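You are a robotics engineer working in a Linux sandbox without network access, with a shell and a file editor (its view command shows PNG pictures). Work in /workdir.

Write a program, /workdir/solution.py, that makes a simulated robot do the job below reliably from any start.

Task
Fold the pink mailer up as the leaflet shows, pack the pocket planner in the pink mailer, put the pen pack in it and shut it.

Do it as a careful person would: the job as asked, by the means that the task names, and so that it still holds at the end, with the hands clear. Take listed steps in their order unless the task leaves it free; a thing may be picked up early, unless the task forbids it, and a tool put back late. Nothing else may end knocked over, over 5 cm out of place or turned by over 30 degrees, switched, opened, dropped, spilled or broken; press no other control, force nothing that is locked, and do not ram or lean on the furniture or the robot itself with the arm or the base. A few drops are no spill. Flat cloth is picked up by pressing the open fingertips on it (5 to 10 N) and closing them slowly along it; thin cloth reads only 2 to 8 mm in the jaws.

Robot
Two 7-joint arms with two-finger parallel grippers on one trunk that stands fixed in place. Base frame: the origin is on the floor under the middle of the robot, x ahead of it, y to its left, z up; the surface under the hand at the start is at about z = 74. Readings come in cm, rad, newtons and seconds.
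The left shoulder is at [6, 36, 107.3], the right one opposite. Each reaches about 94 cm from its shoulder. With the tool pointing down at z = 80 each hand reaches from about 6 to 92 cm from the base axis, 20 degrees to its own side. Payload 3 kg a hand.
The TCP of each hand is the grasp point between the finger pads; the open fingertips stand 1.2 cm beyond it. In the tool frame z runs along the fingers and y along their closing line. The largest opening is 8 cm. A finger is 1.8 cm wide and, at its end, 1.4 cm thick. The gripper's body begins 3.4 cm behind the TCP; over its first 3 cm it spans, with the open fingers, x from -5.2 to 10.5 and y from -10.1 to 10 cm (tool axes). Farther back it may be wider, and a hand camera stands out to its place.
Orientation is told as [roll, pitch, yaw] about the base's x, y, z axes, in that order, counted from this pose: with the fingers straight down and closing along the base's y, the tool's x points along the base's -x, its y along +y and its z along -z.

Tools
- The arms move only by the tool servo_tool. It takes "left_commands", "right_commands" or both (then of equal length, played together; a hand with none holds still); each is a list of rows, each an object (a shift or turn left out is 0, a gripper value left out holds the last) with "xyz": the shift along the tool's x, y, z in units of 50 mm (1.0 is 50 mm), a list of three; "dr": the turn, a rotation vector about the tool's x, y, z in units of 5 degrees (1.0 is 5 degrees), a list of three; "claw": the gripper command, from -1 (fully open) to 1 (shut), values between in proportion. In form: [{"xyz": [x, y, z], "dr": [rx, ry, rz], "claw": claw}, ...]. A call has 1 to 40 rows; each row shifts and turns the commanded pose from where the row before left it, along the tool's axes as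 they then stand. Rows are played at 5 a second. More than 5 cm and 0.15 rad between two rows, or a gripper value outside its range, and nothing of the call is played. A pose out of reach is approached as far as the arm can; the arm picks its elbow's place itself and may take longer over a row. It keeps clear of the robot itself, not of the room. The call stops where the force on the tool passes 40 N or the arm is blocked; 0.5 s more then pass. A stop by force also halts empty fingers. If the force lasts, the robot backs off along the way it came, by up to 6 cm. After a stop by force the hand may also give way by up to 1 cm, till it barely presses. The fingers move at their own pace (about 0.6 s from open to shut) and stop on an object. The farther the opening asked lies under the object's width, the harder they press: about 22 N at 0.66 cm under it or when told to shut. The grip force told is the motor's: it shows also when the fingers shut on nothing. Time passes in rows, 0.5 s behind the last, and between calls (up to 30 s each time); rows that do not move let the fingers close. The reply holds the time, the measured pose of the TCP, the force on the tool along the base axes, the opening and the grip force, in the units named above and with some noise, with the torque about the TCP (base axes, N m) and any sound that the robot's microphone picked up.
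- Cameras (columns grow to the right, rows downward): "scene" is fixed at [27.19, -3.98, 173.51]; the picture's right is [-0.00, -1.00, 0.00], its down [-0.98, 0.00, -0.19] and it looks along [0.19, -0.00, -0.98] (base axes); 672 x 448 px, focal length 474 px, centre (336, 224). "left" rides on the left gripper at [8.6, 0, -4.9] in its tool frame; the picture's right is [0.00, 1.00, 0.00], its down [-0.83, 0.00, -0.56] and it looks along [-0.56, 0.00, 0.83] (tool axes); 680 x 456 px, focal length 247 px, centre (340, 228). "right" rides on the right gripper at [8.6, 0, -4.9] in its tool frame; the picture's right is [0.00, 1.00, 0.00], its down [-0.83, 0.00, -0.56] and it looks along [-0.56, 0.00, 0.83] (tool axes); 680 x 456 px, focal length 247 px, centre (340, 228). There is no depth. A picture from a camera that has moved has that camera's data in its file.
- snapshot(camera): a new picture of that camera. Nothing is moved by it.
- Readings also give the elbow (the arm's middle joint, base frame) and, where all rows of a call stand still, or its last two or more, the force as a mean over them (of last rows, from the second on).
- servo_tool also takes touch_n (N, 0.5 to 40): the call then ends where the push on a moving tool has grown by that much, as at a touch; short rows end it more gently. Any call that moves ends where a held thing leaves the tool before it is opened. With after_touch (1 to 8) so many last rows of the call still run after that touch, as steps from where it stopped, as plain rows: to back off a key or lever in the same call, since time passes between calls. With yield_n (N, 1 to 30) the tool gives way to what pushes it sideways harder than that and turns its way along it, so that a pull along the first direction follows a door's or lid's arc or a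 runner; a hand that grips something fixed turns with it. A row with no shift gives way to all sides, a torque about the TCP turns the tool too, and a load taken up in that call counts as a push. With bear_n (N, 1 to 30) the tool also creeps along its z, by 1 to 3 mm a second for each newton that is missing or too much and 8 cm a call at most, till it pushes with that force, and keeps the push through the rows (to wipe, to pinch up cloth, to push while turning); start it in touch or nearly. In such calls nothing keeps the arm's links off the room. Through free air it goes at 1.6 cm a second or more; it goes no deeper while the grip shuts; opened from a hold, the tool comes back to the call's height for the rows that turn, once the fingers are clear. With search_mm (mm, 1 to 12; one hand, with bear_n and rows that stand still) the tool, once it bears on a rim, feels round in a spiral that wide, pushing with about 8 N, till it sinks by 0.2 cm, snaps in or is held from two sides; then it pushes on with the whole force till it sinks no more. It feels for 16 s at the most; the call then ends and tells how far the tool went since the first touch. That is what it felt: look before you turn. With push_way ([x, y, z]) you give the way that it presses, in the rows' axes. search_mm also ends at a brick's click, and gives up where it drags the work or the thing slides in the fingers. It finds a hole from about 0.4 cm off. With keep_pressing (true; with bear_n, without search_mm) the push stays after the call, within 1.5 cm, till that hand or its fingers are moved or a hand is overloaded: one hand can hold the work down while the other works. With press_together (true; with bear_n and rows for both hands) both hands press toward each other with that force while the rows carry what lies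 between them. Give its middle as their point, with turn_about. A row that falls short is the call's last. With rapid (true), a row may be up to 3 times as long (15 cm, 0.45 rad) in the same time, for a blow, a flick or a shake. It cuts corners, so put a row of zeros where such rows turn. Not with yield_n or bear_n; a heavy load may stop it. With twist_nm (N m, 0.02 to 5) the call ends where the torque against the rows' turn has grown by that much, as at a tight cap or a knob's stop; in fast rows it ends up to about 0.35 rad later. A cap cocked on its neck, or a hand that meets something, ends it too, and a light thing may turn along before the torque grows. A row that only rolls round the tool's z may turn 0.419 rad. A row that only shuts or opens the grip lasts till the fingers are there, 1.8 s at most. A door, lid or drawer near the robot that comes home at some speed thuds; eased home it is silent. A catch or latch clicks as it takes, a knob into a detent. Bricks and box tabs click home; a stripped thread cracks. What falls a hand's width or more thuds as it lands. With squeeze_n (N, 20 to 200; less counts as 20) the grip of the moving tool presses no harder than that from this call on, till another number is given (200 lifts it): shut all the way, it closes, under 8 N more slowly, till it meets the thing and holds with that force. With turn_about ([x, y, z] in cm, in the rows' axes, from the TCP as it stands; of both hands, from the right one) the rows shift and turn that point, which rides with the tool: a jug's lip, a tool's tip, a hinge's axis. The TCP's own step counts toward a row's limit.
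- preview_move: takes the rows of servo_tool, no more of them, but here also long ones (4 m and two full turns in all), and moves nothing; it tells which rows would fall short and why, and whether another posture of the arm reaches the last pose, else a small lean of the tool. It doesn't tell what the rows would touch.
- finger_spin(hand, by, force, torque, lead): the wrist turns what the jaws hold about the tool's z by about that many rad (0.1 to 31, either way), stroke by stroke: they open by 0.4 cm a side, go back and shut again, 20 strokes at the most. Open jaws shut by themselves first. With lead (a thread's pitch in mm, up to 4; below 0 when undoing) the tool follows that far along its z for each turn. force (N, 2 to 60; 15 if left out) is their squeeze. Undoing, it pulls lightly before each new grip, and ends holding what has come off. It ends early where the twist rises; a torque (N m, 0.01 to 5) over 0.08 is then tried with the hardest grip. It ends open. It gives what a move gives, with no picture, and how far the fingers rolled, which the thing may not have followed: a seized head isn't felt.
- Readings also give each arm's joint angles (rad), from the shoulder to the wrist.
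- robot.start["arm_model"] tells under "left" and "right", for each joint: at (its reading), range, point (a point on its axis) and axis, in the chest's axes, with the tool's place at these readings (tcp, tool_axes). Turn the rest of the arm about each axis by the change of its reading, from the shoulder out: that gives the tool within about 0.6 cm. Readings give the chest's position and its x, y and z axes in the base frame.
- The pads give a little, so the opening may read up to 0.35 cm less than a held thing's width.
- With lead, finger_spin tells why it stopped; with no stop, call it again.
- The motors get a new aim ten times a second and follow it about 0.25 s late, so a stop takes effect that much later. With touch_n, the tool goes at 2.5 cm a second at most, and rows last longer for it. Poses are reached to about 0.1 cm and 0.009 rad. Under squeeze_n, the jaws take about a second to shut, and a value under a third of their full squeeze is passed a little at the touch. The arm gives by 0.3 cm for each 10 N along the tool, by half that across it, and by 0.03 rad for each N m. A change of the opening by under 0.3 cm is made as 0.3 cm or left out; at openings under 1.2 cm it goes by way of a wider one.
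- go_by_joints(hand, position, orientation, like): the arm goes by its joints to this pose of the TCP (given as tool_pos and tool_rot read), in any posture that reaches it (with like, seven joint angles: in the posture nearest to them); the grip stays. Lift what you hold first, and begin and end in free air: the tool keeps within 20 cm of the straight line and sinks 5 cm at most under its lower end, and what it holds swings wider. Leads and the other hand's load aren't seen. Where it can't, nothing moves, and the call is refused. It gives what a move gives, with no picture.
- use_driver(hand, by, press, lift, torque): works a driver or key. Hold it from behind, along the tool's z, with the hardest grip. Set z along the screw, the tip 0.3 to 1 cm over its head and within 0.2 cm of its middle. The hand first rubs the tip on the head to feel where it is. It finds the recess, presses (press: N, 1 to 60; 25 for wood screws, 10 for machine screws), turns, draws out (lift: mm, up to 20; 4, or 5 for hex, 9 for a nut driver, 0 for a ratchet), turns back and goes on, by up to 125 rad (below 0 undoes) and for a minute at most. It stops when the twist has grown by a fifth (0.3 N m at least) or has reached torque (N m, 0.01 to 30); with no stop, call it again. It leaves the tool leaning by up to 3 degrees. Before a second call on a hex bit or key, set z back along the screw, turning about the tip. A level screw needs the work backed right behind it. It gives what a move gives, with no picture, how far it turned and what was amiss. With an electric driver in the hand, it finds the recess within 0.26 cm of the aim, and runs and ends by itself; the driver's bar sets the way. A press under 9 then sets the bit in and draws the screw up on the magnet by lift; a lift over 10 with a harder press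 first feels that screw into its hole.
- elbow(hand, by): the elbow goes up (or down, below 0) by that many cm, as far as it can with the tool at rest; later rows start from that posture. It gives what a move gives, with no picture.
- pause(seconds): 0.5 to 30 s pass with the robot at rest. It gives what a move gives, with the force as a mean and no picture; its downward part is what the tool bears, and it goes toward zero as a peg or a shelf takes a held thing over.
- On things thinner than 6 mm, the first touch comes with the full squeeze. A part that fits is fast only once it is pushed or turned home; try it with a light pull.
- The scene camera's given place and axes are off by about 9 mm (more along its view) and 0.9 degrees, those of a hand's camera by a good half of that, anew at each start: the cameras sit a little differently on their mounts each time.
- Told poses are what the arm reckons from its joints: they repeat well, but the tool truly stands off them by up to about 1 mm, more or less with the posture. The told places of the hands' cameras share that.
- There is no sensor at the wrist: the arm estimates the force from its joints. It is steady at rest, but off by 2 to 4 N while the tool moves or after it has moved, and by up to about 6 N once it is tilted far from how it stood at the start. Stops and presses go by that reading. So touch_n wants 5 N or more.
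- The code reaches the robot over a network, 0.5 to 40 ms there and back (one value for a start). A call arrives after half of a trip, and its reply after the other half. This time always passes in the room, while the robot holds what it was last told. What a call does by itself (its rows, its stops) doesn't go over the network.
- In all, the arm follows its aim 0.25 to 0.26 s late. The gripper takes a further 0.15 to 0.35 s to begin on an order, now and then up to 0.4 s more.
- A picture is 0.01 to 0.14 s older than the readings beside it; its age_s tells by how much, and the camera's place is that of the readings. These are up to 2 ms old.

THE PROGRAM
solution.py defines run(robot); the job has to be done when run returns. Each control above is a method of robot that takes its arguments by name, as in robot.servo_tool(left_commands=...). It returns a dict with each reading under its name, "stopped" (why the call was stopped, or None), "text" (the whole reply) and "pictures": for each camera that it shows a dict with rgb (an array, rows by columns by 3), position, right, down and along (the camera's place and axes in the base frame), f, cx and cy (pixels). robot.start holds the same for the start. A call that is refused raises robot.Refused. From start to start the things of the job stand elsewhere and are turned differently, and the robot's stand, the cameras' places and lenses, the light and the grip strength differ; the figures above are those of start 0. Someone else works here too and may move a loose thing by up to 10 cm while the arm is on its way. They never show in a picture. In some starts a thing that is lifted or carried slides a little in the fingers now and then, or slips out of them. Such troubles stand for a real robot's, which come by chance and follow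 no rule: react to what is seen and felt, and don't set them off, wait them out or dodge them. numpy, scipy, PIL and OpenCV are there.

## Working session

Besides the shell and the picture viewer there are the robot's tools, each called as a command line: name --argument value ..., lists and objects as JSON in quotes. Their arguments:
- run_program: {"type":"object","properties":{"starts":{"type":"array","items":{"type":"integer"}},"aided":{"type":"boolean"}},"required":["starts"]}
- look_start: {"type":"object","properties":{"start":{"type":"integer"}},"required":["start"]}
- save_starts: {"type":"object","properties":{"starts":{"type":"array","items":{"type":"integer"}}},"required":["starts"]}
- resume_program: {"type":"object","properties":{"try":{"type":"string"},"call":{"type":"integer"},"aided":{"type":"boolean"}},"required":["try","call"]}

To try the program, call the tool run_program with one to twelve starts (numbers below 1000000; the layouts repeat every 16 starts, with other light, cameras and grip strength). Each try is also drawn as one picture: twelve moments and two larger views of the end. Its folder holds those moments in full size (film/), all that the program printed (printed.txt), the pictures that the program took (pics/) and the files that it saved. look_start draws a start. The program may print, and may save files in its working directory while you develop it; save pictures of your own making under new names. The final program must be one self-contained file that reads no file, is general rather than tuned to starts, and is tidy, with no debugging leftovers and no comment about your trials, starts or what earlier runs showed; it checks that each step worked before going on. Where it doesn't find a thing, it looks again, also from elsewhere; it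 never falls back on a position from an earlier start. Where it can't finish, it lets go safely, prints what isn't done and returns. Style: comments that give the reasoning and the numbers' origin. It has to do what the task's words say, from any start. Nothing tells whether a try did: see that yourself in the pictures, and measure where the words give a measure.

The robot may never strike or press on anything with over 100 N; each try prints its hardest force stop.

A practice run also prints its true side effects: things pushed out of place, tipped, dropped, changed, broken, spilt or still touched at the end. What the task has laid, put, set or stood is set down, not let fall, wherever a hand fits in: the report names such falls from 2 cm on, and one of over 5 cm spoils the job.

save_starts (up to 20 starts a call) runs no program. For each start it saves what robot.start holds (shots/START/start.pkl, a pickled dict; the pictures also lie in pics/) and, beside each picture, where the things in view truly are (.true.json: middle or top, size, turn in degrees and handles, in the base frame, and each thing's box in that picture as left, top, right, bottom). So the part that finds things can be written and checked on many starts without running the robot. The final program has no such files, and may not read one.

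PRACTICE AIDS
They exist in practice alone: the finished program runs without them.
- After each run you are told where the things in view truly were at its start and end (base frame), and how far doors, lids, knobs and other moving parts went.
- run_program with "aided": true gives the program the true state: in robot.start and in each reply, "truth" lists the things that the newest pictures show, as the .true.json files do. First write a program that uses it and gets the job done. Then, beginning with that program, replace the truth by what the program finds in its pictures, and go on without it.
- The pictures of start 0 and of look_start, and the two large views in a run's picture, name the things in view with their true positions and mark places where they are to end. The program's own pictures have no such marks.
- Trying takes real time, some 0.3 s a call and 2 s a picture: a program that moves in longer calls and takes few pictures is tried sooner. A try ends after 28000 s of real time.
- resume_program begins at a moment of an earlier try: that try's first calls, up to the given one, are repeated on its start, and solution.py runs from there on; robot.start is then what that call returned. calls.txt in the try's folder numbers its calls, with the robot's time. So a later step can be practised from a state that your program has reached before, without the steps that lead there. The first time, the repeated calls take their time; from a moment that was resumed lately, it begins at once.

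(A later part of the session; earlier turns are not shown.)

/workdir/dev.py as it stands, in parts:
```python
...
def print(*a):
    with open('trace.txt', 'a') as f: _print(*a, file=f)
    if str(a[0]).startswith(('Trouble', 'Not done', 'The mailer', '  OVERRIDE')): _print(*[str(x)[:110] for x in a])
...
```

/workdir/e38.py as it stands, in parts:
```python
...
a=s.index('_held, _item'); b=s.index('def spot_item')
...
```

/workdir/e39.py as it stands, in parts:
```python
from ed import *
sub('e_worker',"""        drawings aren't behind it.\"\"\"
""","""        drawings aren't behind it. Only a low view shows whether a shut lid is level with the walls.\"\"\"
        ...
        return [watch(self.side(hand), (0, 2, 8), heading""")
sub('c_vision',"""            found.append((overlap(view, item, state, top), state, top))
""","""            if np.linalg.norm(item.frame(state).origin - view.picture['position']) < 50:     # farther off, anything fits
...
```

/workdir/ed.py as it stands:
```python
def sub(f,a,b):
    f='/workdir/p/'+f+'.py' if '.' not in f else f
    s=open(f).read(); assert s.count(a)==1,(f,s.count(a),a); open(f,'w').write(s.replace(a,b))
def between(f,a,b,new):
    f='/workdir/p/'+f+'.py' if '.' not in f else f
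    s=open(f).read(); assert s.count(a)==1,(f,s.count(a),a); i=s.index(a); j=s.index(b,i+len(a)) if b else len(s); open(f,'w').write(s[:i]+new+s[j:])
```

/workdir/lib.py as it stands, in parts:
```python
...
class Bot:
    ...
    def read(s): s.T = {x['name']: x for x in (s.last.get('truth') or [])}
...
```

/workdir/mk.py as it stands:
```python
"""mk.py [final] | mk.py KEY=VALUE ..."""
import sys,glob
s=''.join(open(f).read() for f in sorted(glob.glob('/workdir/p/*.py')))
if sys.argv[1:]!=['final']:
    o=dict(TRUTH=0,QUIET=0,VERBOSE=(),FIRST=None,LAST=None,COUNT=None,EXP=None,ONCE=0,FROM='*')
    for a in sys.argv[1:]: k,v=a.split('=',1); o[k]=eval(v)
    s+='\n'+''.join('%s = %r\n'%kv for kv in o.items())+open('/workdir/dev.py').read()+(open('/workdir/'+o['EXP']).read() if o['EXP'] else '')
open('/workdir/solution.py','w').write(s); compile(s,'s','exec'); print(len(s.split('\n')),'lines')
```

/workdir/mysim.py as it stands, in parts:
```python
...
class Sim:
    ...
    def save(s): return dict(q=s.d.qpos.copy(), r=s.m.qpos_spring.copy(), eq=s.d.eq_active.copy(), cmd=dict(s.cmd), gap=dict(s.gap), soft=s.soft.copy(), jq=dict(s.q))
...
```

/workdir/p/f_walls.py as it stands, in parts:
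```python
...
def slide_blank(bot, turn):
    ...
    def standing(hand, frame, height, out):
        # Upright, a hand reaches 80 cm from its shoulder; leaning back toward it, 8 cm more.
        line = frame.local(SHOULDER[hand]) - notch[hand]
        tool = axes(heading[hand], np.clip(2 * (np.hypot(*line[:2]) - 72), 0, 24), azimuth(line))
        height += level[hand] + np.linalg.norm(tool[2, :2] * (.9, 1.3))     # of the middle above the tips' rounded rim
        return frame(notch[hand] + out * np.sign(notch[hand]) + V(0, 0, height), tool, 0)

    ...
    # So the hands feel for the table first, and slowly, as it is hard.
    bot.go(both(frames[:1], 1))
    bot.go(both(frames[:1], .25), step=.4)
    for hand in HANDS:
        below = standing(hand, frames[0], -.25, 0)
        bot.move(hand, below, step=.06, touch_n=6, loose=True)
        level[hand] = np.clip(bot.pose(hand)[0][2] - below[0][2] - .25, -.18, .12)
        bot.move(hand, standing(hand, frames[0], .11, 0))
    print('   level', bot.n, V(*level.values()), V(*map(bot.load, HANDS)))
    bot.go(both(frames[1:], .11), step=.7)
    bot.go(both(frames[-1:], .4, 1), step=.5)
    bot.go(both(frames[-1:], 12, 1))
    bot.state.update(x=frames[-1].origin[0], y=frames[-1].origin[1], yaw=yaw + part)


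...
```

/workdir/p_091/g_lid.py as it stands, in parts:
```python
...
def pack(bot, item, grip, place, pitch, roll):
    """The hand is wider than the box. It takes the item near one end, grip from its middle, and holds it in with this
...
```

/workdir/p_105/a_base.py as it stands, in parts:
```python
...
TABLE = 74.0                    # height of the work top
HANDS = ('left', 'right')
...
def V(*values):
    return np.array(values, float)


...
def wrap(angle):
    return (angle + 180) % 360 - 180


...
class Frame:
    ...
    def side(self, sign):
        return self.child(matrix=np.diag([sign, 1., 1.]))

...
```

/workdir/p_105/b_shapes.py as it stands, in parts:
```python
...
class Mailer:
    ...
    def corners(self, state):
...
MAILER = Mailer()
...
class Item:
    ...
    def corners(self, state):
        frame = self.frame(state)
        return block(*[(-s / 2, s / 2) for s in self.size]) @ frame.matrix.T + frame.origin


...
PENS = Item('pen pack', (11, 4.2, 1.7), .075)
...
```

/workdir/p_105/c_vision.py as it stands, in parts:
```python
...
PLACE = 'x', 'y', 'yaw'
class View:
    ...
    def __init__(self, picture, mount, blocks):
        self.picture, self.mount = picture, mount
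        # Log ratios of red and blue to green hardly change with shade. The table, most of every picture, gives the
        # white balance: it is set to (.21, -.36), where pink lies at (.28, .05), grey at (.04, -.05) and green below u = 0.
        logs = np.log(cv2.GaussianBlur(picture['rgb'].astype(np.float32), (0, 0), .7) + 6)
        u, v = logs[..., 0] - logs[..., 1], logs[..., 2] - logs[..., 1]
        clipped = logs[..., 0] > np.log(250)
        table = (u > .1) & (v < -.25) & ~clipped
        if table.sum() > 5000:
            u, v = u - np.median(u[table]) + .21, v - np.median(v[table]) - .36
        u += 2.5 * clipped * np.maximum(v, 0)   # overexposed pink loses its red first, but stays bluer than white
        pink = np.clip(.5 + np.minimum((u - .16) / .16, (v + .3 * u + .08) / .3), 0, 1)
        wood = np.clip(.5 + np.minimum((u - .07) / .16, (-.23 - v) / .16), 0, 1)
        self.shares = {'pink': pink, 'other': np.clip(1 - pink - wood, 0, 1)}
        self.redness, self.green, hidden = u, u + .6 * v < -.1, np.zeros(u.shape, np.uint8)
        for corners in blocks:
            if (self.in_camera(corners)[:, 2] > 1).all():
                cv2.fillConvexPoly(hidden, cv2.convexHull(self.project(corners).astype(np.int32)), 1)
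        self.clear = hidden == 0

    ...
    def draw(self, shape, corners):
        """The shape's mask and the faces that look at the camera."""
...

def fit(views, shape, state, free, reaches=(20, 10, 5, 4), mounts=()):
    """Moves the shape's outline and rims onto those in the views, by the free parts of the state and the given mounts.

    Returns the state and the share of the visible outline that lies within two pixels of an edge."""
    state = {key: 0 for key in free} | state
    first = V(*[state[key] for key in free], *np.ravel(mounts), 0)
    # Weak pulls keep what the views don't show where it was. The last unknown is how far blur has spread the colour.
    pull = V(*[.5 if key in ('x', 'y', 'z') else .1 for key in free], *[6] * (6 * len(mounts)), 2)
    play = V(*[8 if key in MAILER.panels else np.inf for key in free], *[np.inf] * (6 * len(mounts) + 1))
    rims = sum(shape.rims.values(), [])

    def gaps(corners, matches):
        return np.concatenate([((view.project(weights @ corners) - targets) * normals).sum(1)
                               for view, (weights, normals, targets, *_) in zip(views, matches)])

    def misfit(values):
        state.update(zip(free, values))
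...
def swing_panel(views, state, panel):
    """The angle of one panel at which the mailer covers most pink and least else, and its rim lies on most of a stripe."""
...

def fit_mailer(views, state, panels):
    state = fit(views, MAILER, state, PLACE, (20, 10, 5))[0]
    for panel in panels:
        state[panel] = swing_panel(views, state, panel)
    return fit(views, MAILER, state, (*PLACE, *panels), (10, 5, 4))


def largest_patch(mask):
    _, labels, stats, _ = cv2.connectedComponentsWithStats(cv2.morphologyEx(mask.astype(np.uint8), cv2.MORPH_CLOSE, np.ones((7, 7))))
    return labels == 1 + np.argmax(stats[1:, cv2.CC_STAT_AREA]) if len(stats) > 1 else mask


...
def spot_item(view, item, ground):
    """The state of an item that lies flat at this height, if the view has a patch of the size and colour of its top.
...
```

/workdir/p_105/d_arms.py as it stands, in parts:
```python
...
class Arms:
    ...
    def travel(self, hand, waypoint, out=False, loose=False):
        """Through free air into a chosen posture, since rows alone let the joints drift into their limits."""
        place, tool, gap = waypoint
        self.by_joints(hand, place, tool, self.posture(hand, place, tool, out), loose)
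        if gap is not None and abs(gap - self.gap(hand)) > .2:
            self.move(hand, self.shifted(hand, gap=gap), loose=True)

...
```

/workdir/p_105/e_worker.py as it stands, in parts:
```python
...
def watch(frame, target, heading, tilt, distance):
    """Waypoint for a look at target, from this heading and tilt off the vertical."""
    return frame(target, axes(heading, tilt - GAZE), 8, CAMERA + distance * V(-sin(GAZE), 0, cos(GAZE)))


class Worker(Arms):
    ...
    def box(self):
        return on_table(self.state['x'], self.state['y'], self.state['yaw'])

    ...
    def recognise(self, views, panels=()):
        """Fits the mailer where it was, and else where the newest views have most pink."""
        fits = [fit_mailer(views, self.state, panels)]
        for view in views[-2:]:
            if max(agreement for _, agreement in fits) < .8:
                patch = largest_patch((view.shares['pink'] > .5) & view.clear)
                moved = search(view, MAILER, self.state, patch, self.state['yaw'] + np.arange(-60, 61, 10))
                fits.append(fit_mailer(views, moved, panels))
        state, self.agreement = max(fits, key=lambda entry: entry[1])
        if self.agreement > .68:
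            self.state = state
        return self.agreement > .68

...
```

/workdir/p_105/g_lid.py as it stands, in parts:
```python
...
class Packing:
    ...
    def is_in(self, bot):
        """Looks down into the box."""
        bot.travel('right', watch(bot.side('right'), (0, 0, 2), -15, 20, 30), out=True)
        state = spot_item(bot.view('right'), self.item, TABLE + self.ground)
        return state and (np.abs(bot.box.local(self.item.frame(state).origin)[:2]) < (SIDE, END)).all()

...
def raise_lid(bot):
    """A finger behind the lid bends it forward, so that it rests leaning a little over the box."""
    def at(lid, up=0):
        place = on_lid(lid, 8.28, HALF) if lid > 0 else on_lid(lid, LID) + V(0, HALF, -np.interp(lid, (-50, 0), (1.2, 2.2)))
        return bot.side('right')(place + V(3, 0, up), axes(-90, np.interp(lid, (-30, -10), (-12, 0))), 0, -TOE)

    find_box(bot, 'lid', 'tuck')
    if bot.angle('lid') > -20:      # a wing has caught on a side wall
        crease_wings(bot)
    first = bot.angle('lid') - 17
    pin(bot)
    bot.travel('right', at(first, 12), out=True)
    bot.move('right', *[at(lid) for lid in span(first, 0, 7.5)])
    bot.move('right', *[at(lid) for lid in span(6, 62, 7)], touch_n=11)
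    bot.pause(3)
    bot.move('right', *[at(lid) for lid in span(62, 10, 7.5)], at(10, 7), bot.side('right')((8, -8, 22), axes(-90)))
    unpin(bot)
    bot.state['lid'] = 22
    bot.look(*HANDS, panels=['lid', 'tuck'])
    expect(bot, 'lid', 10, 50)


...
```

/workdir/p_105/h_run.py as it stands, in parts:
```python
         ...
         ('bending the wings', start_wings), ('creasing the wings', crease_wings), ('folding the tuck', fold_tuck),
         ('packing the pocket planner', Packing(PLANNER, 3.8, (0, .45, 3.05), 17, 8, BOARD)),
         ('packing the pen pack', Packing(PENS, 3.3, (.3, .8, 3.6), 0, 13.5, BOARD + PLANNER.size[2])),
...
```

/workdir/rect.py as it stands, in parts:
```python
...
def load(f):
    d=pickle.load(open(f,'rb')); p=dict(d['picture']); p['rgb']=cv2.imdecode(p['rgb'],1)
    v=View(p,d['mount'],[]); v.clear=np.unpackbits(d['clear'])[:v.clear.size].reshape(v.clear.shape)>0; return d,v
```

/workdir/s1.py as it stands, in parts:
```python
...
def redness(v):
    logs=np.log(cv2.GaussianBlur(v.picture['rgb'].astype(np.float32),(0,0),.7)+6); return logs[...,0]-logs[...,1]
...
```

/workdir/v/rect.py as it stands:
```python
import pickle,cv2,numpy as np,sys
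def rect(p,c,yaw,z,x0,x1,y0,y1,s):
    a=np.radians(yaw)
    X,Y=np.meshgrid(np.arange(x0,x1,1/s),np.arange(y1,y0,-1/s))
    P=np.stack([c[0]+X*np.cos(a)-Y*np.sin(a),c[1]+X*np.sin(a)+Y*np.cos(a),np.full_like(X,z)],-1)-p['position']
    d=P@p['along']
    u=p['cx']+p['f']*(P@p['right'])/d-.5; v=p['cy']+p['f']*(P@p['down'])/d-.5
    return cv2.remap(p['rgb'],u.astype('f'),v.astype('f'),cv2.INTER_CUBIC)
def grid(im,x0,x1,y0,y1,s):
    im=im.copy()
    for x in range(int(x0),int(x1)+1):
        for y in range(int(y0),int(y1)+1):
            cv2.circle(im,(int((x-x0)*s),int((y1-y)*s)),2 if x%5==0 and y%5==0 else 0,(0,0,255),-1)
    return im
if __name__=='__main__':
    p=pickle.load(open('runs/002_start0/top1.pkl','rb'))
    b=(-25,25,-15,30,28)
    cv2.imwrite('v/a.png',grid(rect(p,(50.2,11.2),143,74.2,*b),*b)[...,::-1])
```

```bash
cd /workdir; cat rect.py; cat t14.py; ls runs | tail -12; ls runs/113_start129 | head -20; ls runs/113_start129/view434* runs/113_start130/view391*; cat dev.py
```

```text
import pickle,glob,sys
exec(''.join(open(f).read() for f in sorted(glob.glob('/workdir/p/*.py'))))
def load(f):
    d=pickle.load(open(f,'rb')); p=dict(d['picture']); p['rgb']=cv2.imdecode(p['rgb'],1)
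    v=View(p,d['mount'],[]); v.clear=np.unpackbits(d['clear'])[:v.clear.size].reshape(v.clear.shape)>0; return d,v
exec(open('rect.py').read())
np.set_printoptions(precision=1,suppress=True)
for r in sys.argv[1:]:
 for d in sorted(glob.glob('runs/%s*'%r)):
  out=[]
  for f in sorted(glob.glob(d+'/view*.pkl')):
    D,v=load(f)
    if D['hand']!='right' or 'packing' not in D['step']: continue
    it=PLANNER if 'planner' in D['step'] else PENS
    t=D['T'].get(it.name)
    if not t or t['centre'][2]>75.35: continue
    h=v.picture['position'][2]-74
    if h<9: continue
    st=spot_item(v,it,TABLE+.35)
    out.append('%d%s%d:'%(D['n'],'Pp'[it is PENS],h)+('%.1f,%.1f'%tuple((Rz(t['yaw']).T@V(st['x']-t['centre'][0],st['y']-t['centre'][1],0))[:2]) if st else 'NONE'))
  print(d[5:],*out)
112_start121
112_start123
112_start125
112_start127
113_start125
113_start127
113_start129
113_start130
113_start132
113_start133
113_start134
113_start135
bot030.pkl
bot106.pkl
bot130.pkl
bot160.pkl
bot179.pkl
bot188.pkl
bot208.pkl
bot217.pkl
bot249.pkl
bot296.pkl
bot302.pkl
bot324.pkl
bot348.pkl
bot377.pkl
bot405.pkl
bot434.pkl
bot440.pkl
bot465.pkl
bot493.pkl
calls.txt
runs/113_start129/view434.pkl
runs/113_start130/view391.pkl


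# ---- development hooks
import pickle, time
np.set_printoptions(precision=2, suppress=True, linewidth=200)
KEY = {'front wall': 'front', 'back wall': 'back', 'lid': 'lid', 'tuck flap': 'tuck'}
for _s, _n in ((1, 'right'), (-1, 'left')):
    KEY.update({f'{_n} {a}': (b, _s) for a, b in (('front ear', 'front ear'), ('back ear', 'back ear'), ('outer wall', 'outer'), ('wall top', 'top'), ('inner wall', 'inner'), ('lid wing', 'wing'))})
def short(k): return k[0].upper() if isinstance(k, str) else {'front ear': 'f', 'back ear': 'b', 'outer': 'O', 'top': 'T', 'inner': 'I', 'wing': 'W'}[k[0]] + '+-'[k[1] < 0]
Plain = Worker
class Worker(Plain):
    def __init__(s, robot):
        if 'arm_model' not in robot.start: robot.start['arm_model'] = pickle.load(open('/workdir/shots/1/start.pkl', 'rb'))['arm_model']
        super().__init__(robot); s.T = {}; s.n = 0; s.note(); s.step = ''; s.was = {}; globals()['BOT'] = s
    def note(s):
        for t in s.reading.get('truth') or []:
            o = s.T.get(t['name']); s.T[t['name']] = t
            if o and t['name'] in ('pocket planner', 'pen pack') and not .5 < s.gap('right') < 6.4 and np.linalg.norm(V(*o['centre']) - t['centre']) > .5: print('  MOVED', s.n, t['name'], o['centre'], t['centre'])
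    def call(s, tool, **a):
        try: super().call(tool, **a)
        except Trouble as e: print('  REFUSED', s.n, e, *[V(*v) if isinstance(v, list) and tool != 'servo_tool' else '' for v in a.values()], V(*s.reading[a.get('hand', 'left') + '_joint angles'])); raise
        s.n += 1; s.note(); r = s.reading
        notes = [l[:130] for l in r['text'].split('\n') if l and not any(k in l.split(':')[0] for k in ('time_s', 'tool_pos', 'tool_rot', 'wrist_force', 'mean force', 'torque', 'finger_gap', 'grip_force', 'joint angles', 'elbow', 'chest', 'joints allow', 'stops so far', 'stopped in'))] if tool != 'snapshot' else []
        if r['stopped'] and not ('left the tool' in r['stopped'] and 'side wall' in s.step): notes.append('STOP ' + r['stopped'][:90])
        if notes: print('  NOTE', s.n, *notes)
        if VERBOSE and any(v in s.step for v in VERBOSE) and tool == 'servo_tool' and s.T: s.tell()
    def true(s):
        if 'pink mailer' not in s.T: return None
        m = s.T['pink mailer']; st = {'x': m['centre'][0], 'y': m['centre'][1], 'yaw': m['yaw']}
        P = [t for n, t in s.T.items() if 'axis' in t and n[12:] in ('front wall', 'back wall', 'left outer wall', 'right outer wall')]
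        if P: st['yaw'] += np.clip(np.mean([(azimuth(t['axis']) - m['yaw'] + 45) % 90 - 45 for t in P]), -.5, .5)
        return st | {KEY[n[12:]]: t['now'] for n, t in s.T.items() if n[12:] in KEY}
    def changes(s):
        t = s.true(); out = ' '.join('%s=%.0f' % (short(k), v) for k, v in t.items() if k in KEY.values() and abs(v - s.was.get(k, 0)) > 2.5)
        s.was.update({k: v for k, v in t.items() if abs(v - s.was.get(k, 0)) > 2.5}); return out
    def tell(s):
        f = lambda v, d=1: '[' + ' '.join('%.*f' % (d, x) for x in v) + ']'; m = s.T['pink mailer']
        print('   #%d' % s.n, *['%s%s F%s g%.2f' % (h[0].upper(), f(s.box.local(s.tip(h))), f(s.box.matrix.T @ s.reading[h + '_wrist_force'], 0), s.gap(h)) for h in HANDS], 'M%s %.0f t%s' % (f(s.box.local(m['centre'])), wrap(m['yaw'] - s.state['yaw']), m['tilt']), s.changes(), *s.items())
    def items(s):
        n = s.step[12:]
        if n not in s.T: return []
        t = s.T[n]; p, R = s.pose('right'); return ['I', s.box.local(t['centre']).round(1), '%.0f t%s' % (wrap(2 * (t['yaw'] - s.state['yaw'])) / 2, t['tilt']), 'hand', (R.T @ (t['centre'] - p)).round(1)]
    def view(s, hand):
        v = super().view(hand)
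        if s.T: pickle.dump(dict(picture=v.picture | {'rgb': cv2.imencode('.png', v.picture['rgb'])[1]}, clear=np.packbits(v.clear), hand=hand, mount=s.mounts[hand].copy(), truth=s.true(), T=s.T, prior=dict(s.state), step=s.step, n=s.n), open('view%03d.pkl' % s.n, 'wb'))
        v.n = s.n; return v
    def recognise(s, views, panels=()):
        prior = dict(s.state); ok = super().recognise(views, panels); t = s.true()
        if t:
            pickle.dump(dict(views=[v.n for v in views], panels=list(panels), prior=prior, truth=t, step=s.step), open('look%03d.pkl' % s.n, 'wb'))
            e = V(s.state['x'] - t['x'], s.state['y'] - t['y'], wrap(s.state['yaw'] - t['yaw']) / 5); bad = ['%s %.0f/%.0f' % (short(k), s.angle(k), t.get(k, 0)) for k in panels if abs(s.angle(k) - t.get(k, 0)) > 4]
            if not QUIET and (not ok or np.abs(e).max() > .25 or bad): print('  look', s.n, ok, e, *bad)
            if TRUTH == 1 or TRUTH == 2 and (not ok or np.abs(e).max() > .6 or any(abs(s.angle(k) - t.get(k, 0)) > 9 for k in panels)):
                if TRUTH == 2: print('  OVERRIDE', s.n, ok, '%.2f' % s.agreement, e, *bad)
                s.state.update({k: t[k] for k in ('x', 'y', 'yaw', *panels) if k in t}); return True
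        return ok
    def confirm(s, *hands):
        try: super().confirm(*hands)
        finally:
            t = s.true()
            if t:
                e = V(s.state['x'] - t['x'], s.state['y'] - t['y'], wrap(s.state['yaw'] - t['yaw']) / 5)
                if s.agreement < .62 or not QUIET and np.abs(e).max() > .25: print('  confirm', s.n, '%.2f' % s.agreement, e)
                if TRUTH == 1: s.state.update({k: t[k] for k in ('x', 'y', 'yaw')})
_droop, _item = droop, spot_item
def droop(view, item, frame, spot):
    st = _droop(view, item, frame, spot); print('  droop', BOT.n, st); return st
def spot_item(view, item, ground):
    st = _item(view, item, ground); t = BOT.T.get(item.name)
    print('  item', BOT.n, item.name, *([(V(st['x'], st['y'], st['z']) - t['centre']).round(1), '%.0f' % (wrap(2 * (st['yaw'] - t['yaw'])) / 2)] if st and t else [st])); return st
def traced(name, step):
    def go(bot, *a):
        bot.step = name; n = bot.n + 1
        try: step(bot, *a)
        finally:
            print('%s #%d-%d' % (name, n, bot.n), bot.changes() if bot.T else '', *(['depth', bot.depth, bot.left, bot.mounts['left'], bot.mounts['right']] if step is survey else []))
            if 'packing' in name and bot.T: print('  ', *['%s %s %.0f t%s' % (n, bot.box.local(bot.T[n]['centre']), wrap(2 * (bot.T[n]['yaw'] - bot.state['yaw'])) / 2, bot.T[n]['tilt']) for n in ('pocket planner', 'pen pack') if n in bot.T])
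            pickle.dump({k: getattr(bot, k) for k in ('state', 'mounts', 'depth', 'left', 'holder', 'aim')}, open('bot%03d.pkl' % bot.n, 'wb'))
    return go
ALL = [(n, traced(n, f), *a) for n, f, *a in STEPS]
_run, _print = run, print
def print(*a):
    with open('trace.txt', 'a') as f: _print(*a, file=f)
    if str(a[0]).startswith(('Trouble', 'Not done', 'The mailer', '  OVERRIDE')): _print(*[str(x)[:110] for x in a])
def run(robot):
    import glob, re, os
    global STEPS
    first, t = 0, robot.start['time_s']
    if t > 1:
        for d in sorted(glob.glob('/workdir/runs/' + FROM))[::-1]:
            for f in glob.glob(d + '/bot*.pkl'):
                n = int(f[-7:-4]); L = [l.split() for l in open(d + '/calls.txt') if l.split()[0] == str(n)] if os.path.exists(d + '/calls.txt') else []
                if L and abs(float(L[0][1]) - t) < .11:
                    old = pickle.load(open(f, 'rb'))
                    if all(np.linalg.norm(old['aim'][h][0] - robot.start[h + '_tool_pos']) < 2 for h in HANDS): break
            else: continue
            break
        else: raise SystemError('no saved state')
        lines = open(d + ('/trace.txt' if os.path.exists(d + '/trace.txt') else '/printed.txt')).read().split('\n')
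        i = [k for k, l in enumerate(lines) if re.match(r'\w.* #\d+-%d( |$)' % n, l)][0]
        name = lines[i].split(' #')[0]; again = any(l.startswith('Trouble while ' + name) for l in lines[i + 1:i + 3])
        first = [x[0] for x in ALL].index(name) + (not again) if FIRST is None else FIRST
        _init = Worker.__init__
        def _again(s, robot): _init(s, robot); s.__dict__.update(old); s.n = n
        Worker.__init__ = _again; print('resumed', f, first)
    STEPS = ALL[first:first + COUNT if COUNT else LAST]
    if COUNT or LAST:
        def once(bot, *a): raise SystemError('end')
        STEPS.append(('end', once))
    try: _run(robot)
    except SystemError: pass
if ONCE:
    def stand_back(bot): raise SystemError('first trouble')
```

```bash
cd /workdir; cat > t20.py <<'E'
exec(open('rect.py').read())
from PIL import Image
ims=[]
for f in ('runs/113_start129/view434.pkl','runs/113_start130/view391.pkl'):
    D,v=load(f); rgb=v.picture['rgb']
    m=(v.redness<PENS.redness)&v.clear
    o=rgb.copy(); o[m]=(0,0,255)
    ims.append(np.hstack([rgb,o]))
    logs=np.log(cv2.GaussianBlur(rgb.astype(np.float32),(0,0),.7)+6)
    n,l,st,_=cv2.connectedComponentsWithStats(ndimage.binary_opening(m,np.ones((3,3))).astype(np.uint8))
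    for i in range(1,n):
        if st[i,4]>250:
            p=l==i; print(f[-11:],st[i],np.median(rgb[p],0),np.percentile(rgb[p][:,0],[10,90]), np.median(v.redness[p]), v.shares['other'][p].mean())
Image.fromarray(np.vstack(ims)).save('v/a.png')
E
python t20.py
```

```text
view434.pkl [   0   56   63  209 5252] [254. 253. 238.] [229. 255.] 0.028062299 1.0
view434.pkl [  492    74   188   334 33539] [45. 45. 44.] [31. 70.] 0.013821796 0.99999756
view434.pkl [ 313  132   61  101 3494] [255. 254. 236.] [126. 255.] 0.019536212 0.99697274
view434.pkl [ 536  136   63   51 1019] [34. 32. 30.] [32. 38.] 0.06513424 1.0
view434.pkl [294 276  32  52 820] [255. 244. 197.] [254. 255.] 0.06130071 0.6109469
view434.pkl [ 344  341   78   82 1727] [246. 236. 206.] [215. 255.] 0.06075473 0.99987817
view434.pkl [   0  362   36   59 1301] [245. 241. 228.] [222. 250.] 0.032621816 1.0
view434.pkl [  0 428  57  28 965] [208. 200. 190.] [204. 211.] 0.059407666 1.0
view434.pkl [ 195  431  257   25 5861] [209. 200. 188.] [198. 213.] 0.060817197 1.0
view434.pkl [ 594  432   86   24 1633] [215. 208. 198.] [207. 218.] 0.050990537 1.0
view391.pkl [ 294  204   82  130 7615] [255. 250. 222.] [165. 255.] -0.061990306 0.99724877
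view391.pkl [ 437  209  136   17 1374] [255. 222. 172.] [252. 255.] 0.059649423 0.6126494
view391.pkl [ 462  261   98   27 1708] [255. 226. 177.] [252. 255.] 0.03971477 0.7032928
view391.pkl [ 563  429  117   27 2436] [180. 158. 139.] [176. 184.] 0.053744987 1.0
view391.pkl [ 311  433  132   23 2359] [178. 155. 134.] [174. 182.] 0.06492181 1.0
view391.pkl [223 435  48  21 603] [175. 152. 131.] [171. 178.] 0.06723447 1.0
view391.pkl [272 436  33  20 330] [175. 151. 131.] [171. 178.] 0.06669636 1.0
```

View /workdir/v/a.png

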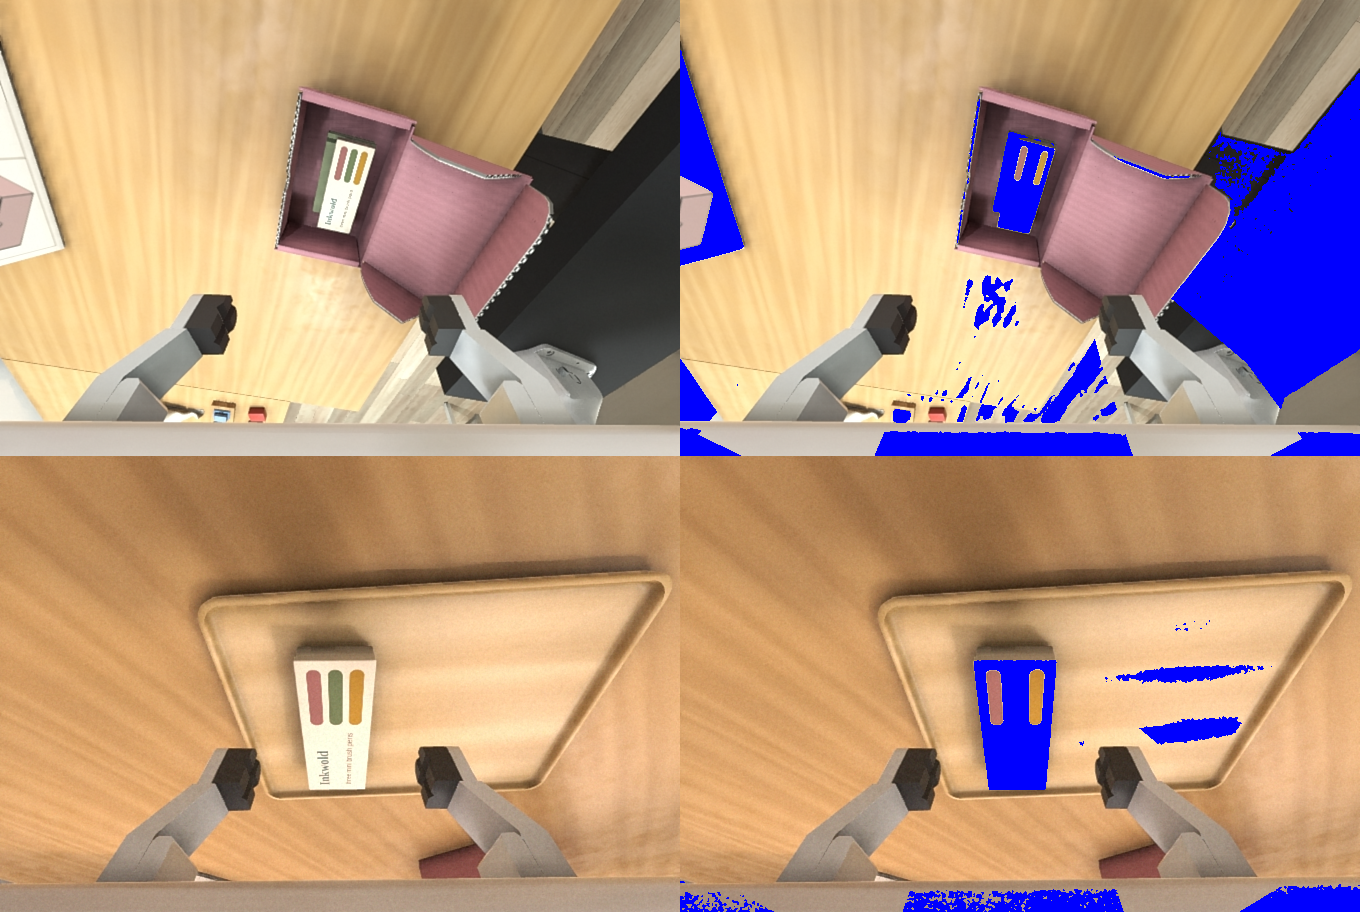

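```bash
cd /workdir; cp -r p p_113; cat > e1.py <<'E'
from ed import *
sub('c_vision',"self.redness, self.green, hidden = u, u + .6 * v < -.1, np.zeros(u.shape, np.uint8)","self.redness, self.green, hidden = u, (u + .6 * v < -.1) & ~clipped, np.zeros(u.shape, np.uint8)")
sub('g_lid','''        """Looks down into the box."""
        bot.travel('right', watch(bot.side('right'), (0, 0, 2), -15, 20, 30), out=True)
        state = spot_item(bot.view('right'), self.item, TABLE + self.ground)
''','''        """Looks down into the box. What lies round it is blanked out, as glare on the table is as pale as the pen pack."""
        bot.travel('right', watch(bot.side('right'), (0, 0, 2), -15, 20, 30), out=True)
        view = bot.view('right')
        view.clear &= view.draw(MAILER, MAILER.corners(bot.state))[0]
        state = spot_item(view, self.item, TABLE + self.ground)
''')
sub('g_lid',"touch_n=11","touch_n=14")
sub('h_run',"(0, .45, 3.05)","(0, .45, 2.85)")
sub('f_walls',"    print('   level', bot.n, V(*level.values()), V(*map(bot.load, HANDS)))\n","")
sub('f_walls',"tool[2, :2] * (.9, 1.3)","tool[2, :2] * (.75, 1.1)")
sub('c_vision',"def fit(views, shape, state, free, reaches=(20, 10, 5, 4), mounts=()):","def fit(views, shape, state, free, reaches=(20, 10, 5, 4), mounts=(), slack=np.inf):")
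sub('c_vision','''    Returns the state and the share''','''    Its place may change by slack at most. Returns the state and the share''')
sub('c_vision',"play = V(*[8 if key in MAILER.panels else np.inf for key in free],","play = V(*[8 if key in MAILER.panels else 2.5 * slack if key == 'yaw' else slack for key in free],")
between('c_vision',"def fit_mailer(views, state, panels):","def largest_patch",'''def fit_mailer(views, state, panels, held=False):
    """The hand that holds the mailer tells its place to .4 cm, which is better than a view of walls edge on does."""
    state = dict(state) if held else fit(views, MAILER, state, PLACE, (20, 10, 5))[0]
    for panel in panels:
        state[panel] = swing_panel(views, state, panel)
    return fit(views, MAILER, state, (*PLACE, *panels), (10, 5, 4), slack=.4 if held else np.inf)


''')
sub('e_worker',"fits = [fit_mailer(views, self.state, panels)]","fits = [fit_mailer(views, self.state, panels, self.holder)]")
E
cat ed.py; python e1.py; grep -n -A8 "def fit_mailer" p/c_vision.py; grep -n -A3 "def largest" p/c_vision.py; cat t18.py
cat > t21.py <<'E'
exec(open('rect.py').read())
D,v=load('runs/113_start130/view391.pkl'); print(spot_item(v,PENS,TABLE+.35), D['T']['pen pack']['centre'])
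D,v=load('runs/113_start129/view434.pkl'); v.clear&=v.draw(MAILER,MAILER.corners(D['prior']))[0]; print(spot_item(v,PENS,TABLE+2), D['T']['pen pack']['centre'])
E
python t21.py
```

```text
def sub(f,a,b):
    f='/workdir/p/'+f+'.py' if '.' not in f else f
    s=open(f).read(); assert s.count(a)==1,(f,s.count(a),a); open(f,'w').write(s.replace(a,b))
def between(f,a,b,new):
    f='/workdir/p/'+f+'.py' if '.' not in f else f
    s=open(f).read(); assert s.count(a)==1,(f,s.count(a),a); i=s.index(a); j=s.index(b,i+len(a)) if b else len(s); open(f,'w').write(s[:i]+new+s[j:])
155:def fit_mailer(views, state, panels, held=False):
156-    """The hand that holds the mailer tells its place to .4 cm, which is better than a view of walls edge on does."""
157-    state = dict(state) if held else fit(views, MAILER, state, PLACE, (20, 10, 5))[0]
158-    for panel in panels:
159-        state[panel] = swing_panel(views, state, panel)
160-    return fit(views, MAILER, state, (*PLACE, *panels), (10, 5, 4), slack=.4 if held else np.inf)
161-
162-
163-def largest_patch(mask):
163:def largest_patch(mask):
164-    _, labels, stats, _ = cv2.connectedComponentsWithStats(cv2.morphologyEx(mask.astype(np.uint8), cv2.MORPH_CLOSE, np.ones((7, 7))))
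165-    return labels == 1 + np.argmax(stats[1:, cv2.CC_STAT_AREA]) if len(stats) > 1 else mask
166-
exec(open('rect.py').read())
import collections
R=collections.defaultdict(list)
for d in sorted(sum([glob.glob('runs/'+a) for a in sys.argv[1:]],[])):
    fs=sorted(glob.glob(d+'/look*.pkl')); Ls=[pickle.load(open(f,'rb')) for f in fs]
    post={}
    for l in open(d+'/trace.txt'):
        if l.startswith('  look'):
            post[int(l.split()[1])]=np.array(l.split('[')[1].split(']')[0].split(),float)
    k=collections.Counter()
    for f,L in zip(fs,Ls):
        t,p=L['truth'],L['prior']; k[L['step']]+=1
        if 'ear' in L['step'] or 'side' in L['step'] or 'setting' in L['step']:
            e=post.get(int(f[-7:-4]),np.zeros(3))
            R[L['step'],k[L['step']]].append([p['x']-t['x'],p['y']-t['y'],wrap(p['yaw']-t['yaw']),e[0],e[1],e[2]*5])
np.set_printoptions(precision=1,suppress=True)
for k,v in R.items(): v=np.abs(v); print(k,len(v),'prior max',v.max(0)[:3],'post max',v.max(0)[3:],(v[:,3:].max(1)>0).sum())
{'x': np.float64(54.44020237887259), 'y': np.float64(-28.071462765030493), 'yaw': np.float64(54.83230620169138), 'z': np.float64(75.19999999999999)} [54.4, -28.3, 75.2]
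{'x': np.float64(53.40591822330617), 'y': np.float64(5.544564437069273), 'yaw': np.float64(91.77635881966997), 'z': np.float64(76.85)} [53.3, 5.5, 76.8]
```

```bash
cd /workdir; cat > t22.py <<'E'
exec(open('rect.py').read())
np.set_printoptions(precision=2,suppress=True)
E=[]
for d in sorted(glob.glob('runs/'+sys.argv[1])):
    seen=set()
    for f in sorted(glob.glob(d+'/look*.pkl')):
        L=pickle.load(open(f,'rb')); s=L['step']
        if not('ear' in s or 'side' in s or 'setting' in s or 'back wall' in s): continue
        if 'front' in L['panels']: continue
        vs=[load(d+'/view%03d.pkl'%n)[1] for n in L['views']]; t=L['truth']
        st,ag=fit_mailer(vs,L['prior'],L['panels'],True)
        e=V(st['x']-t['x'],st['y']-t['y'],wrap(st['yaw']-t['yaw'])); a=[st[k]-t.get(k,0) for k in L['panels']]
        E.append([*np.abs(e),ag,np.abs(a).max()])
        if ag<.8 or np.abs(e*(1,1,.25)).max()>.3 or np.abs(a).max()>6: print(f[5:],s,e,'%.2f'%ag,V(*a))
E=np.array(E); print(len(E),E.max(0),E.min(0),np.median(E,0))
E
time python t22.py '113*'
```

```text
113_start125/look207.pkl folding the right back ear [-0.1  -0.39  0.42] 0.91 [-0.52  1.25  5.  ]
113_start125/look209.pkl folding the right front ear [-0.11 -0.32  0.41] 0.86 [-0.55  1.22  0.01]
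113_start125/look262.pkl folding the right side wall [-0.06 -0.37  0.12] 0.97 [-0.99  1.88]
113_start127/look214.pkl folding the left front ear [-0.12  0.01 -0.42] 0.98 [-1.18  2.38  6.5 ]
113_start133/look188.pkl folding the left front ear [-0.19  0.15 -0.37] 0.97 [-0.13  1.16  6.01]
113_start133/look217.pkl folding the right front ear [-0.14 -0.06  0.55] 0.96 [-0.13  0.25  6.38]
112 [0.29 0.39 0.98 0.99 6.5 ] [0.   0.   0.   0.82 0.16] [0.12 0.06 0.31 0.95 2.68]
real	0m42.082s
user	0m42.064s
sys	0m0.160s
```

```bash
cd /workdir; python mk.py final; python -m pyflakes solution.py 2>&1 | head; grep -n "bot\.n\b\|print(" solution.py
```

```text
1470 lines
python3.13: No module named pyflakes
1462:                print(f'Trouble while {name}: {trouble}.')
1465:            print('Not done:', ', '.join(left[0] for left in STEPS[number:]) + '.')
1469:    print('The mailer is folded, packed and shut.')
```

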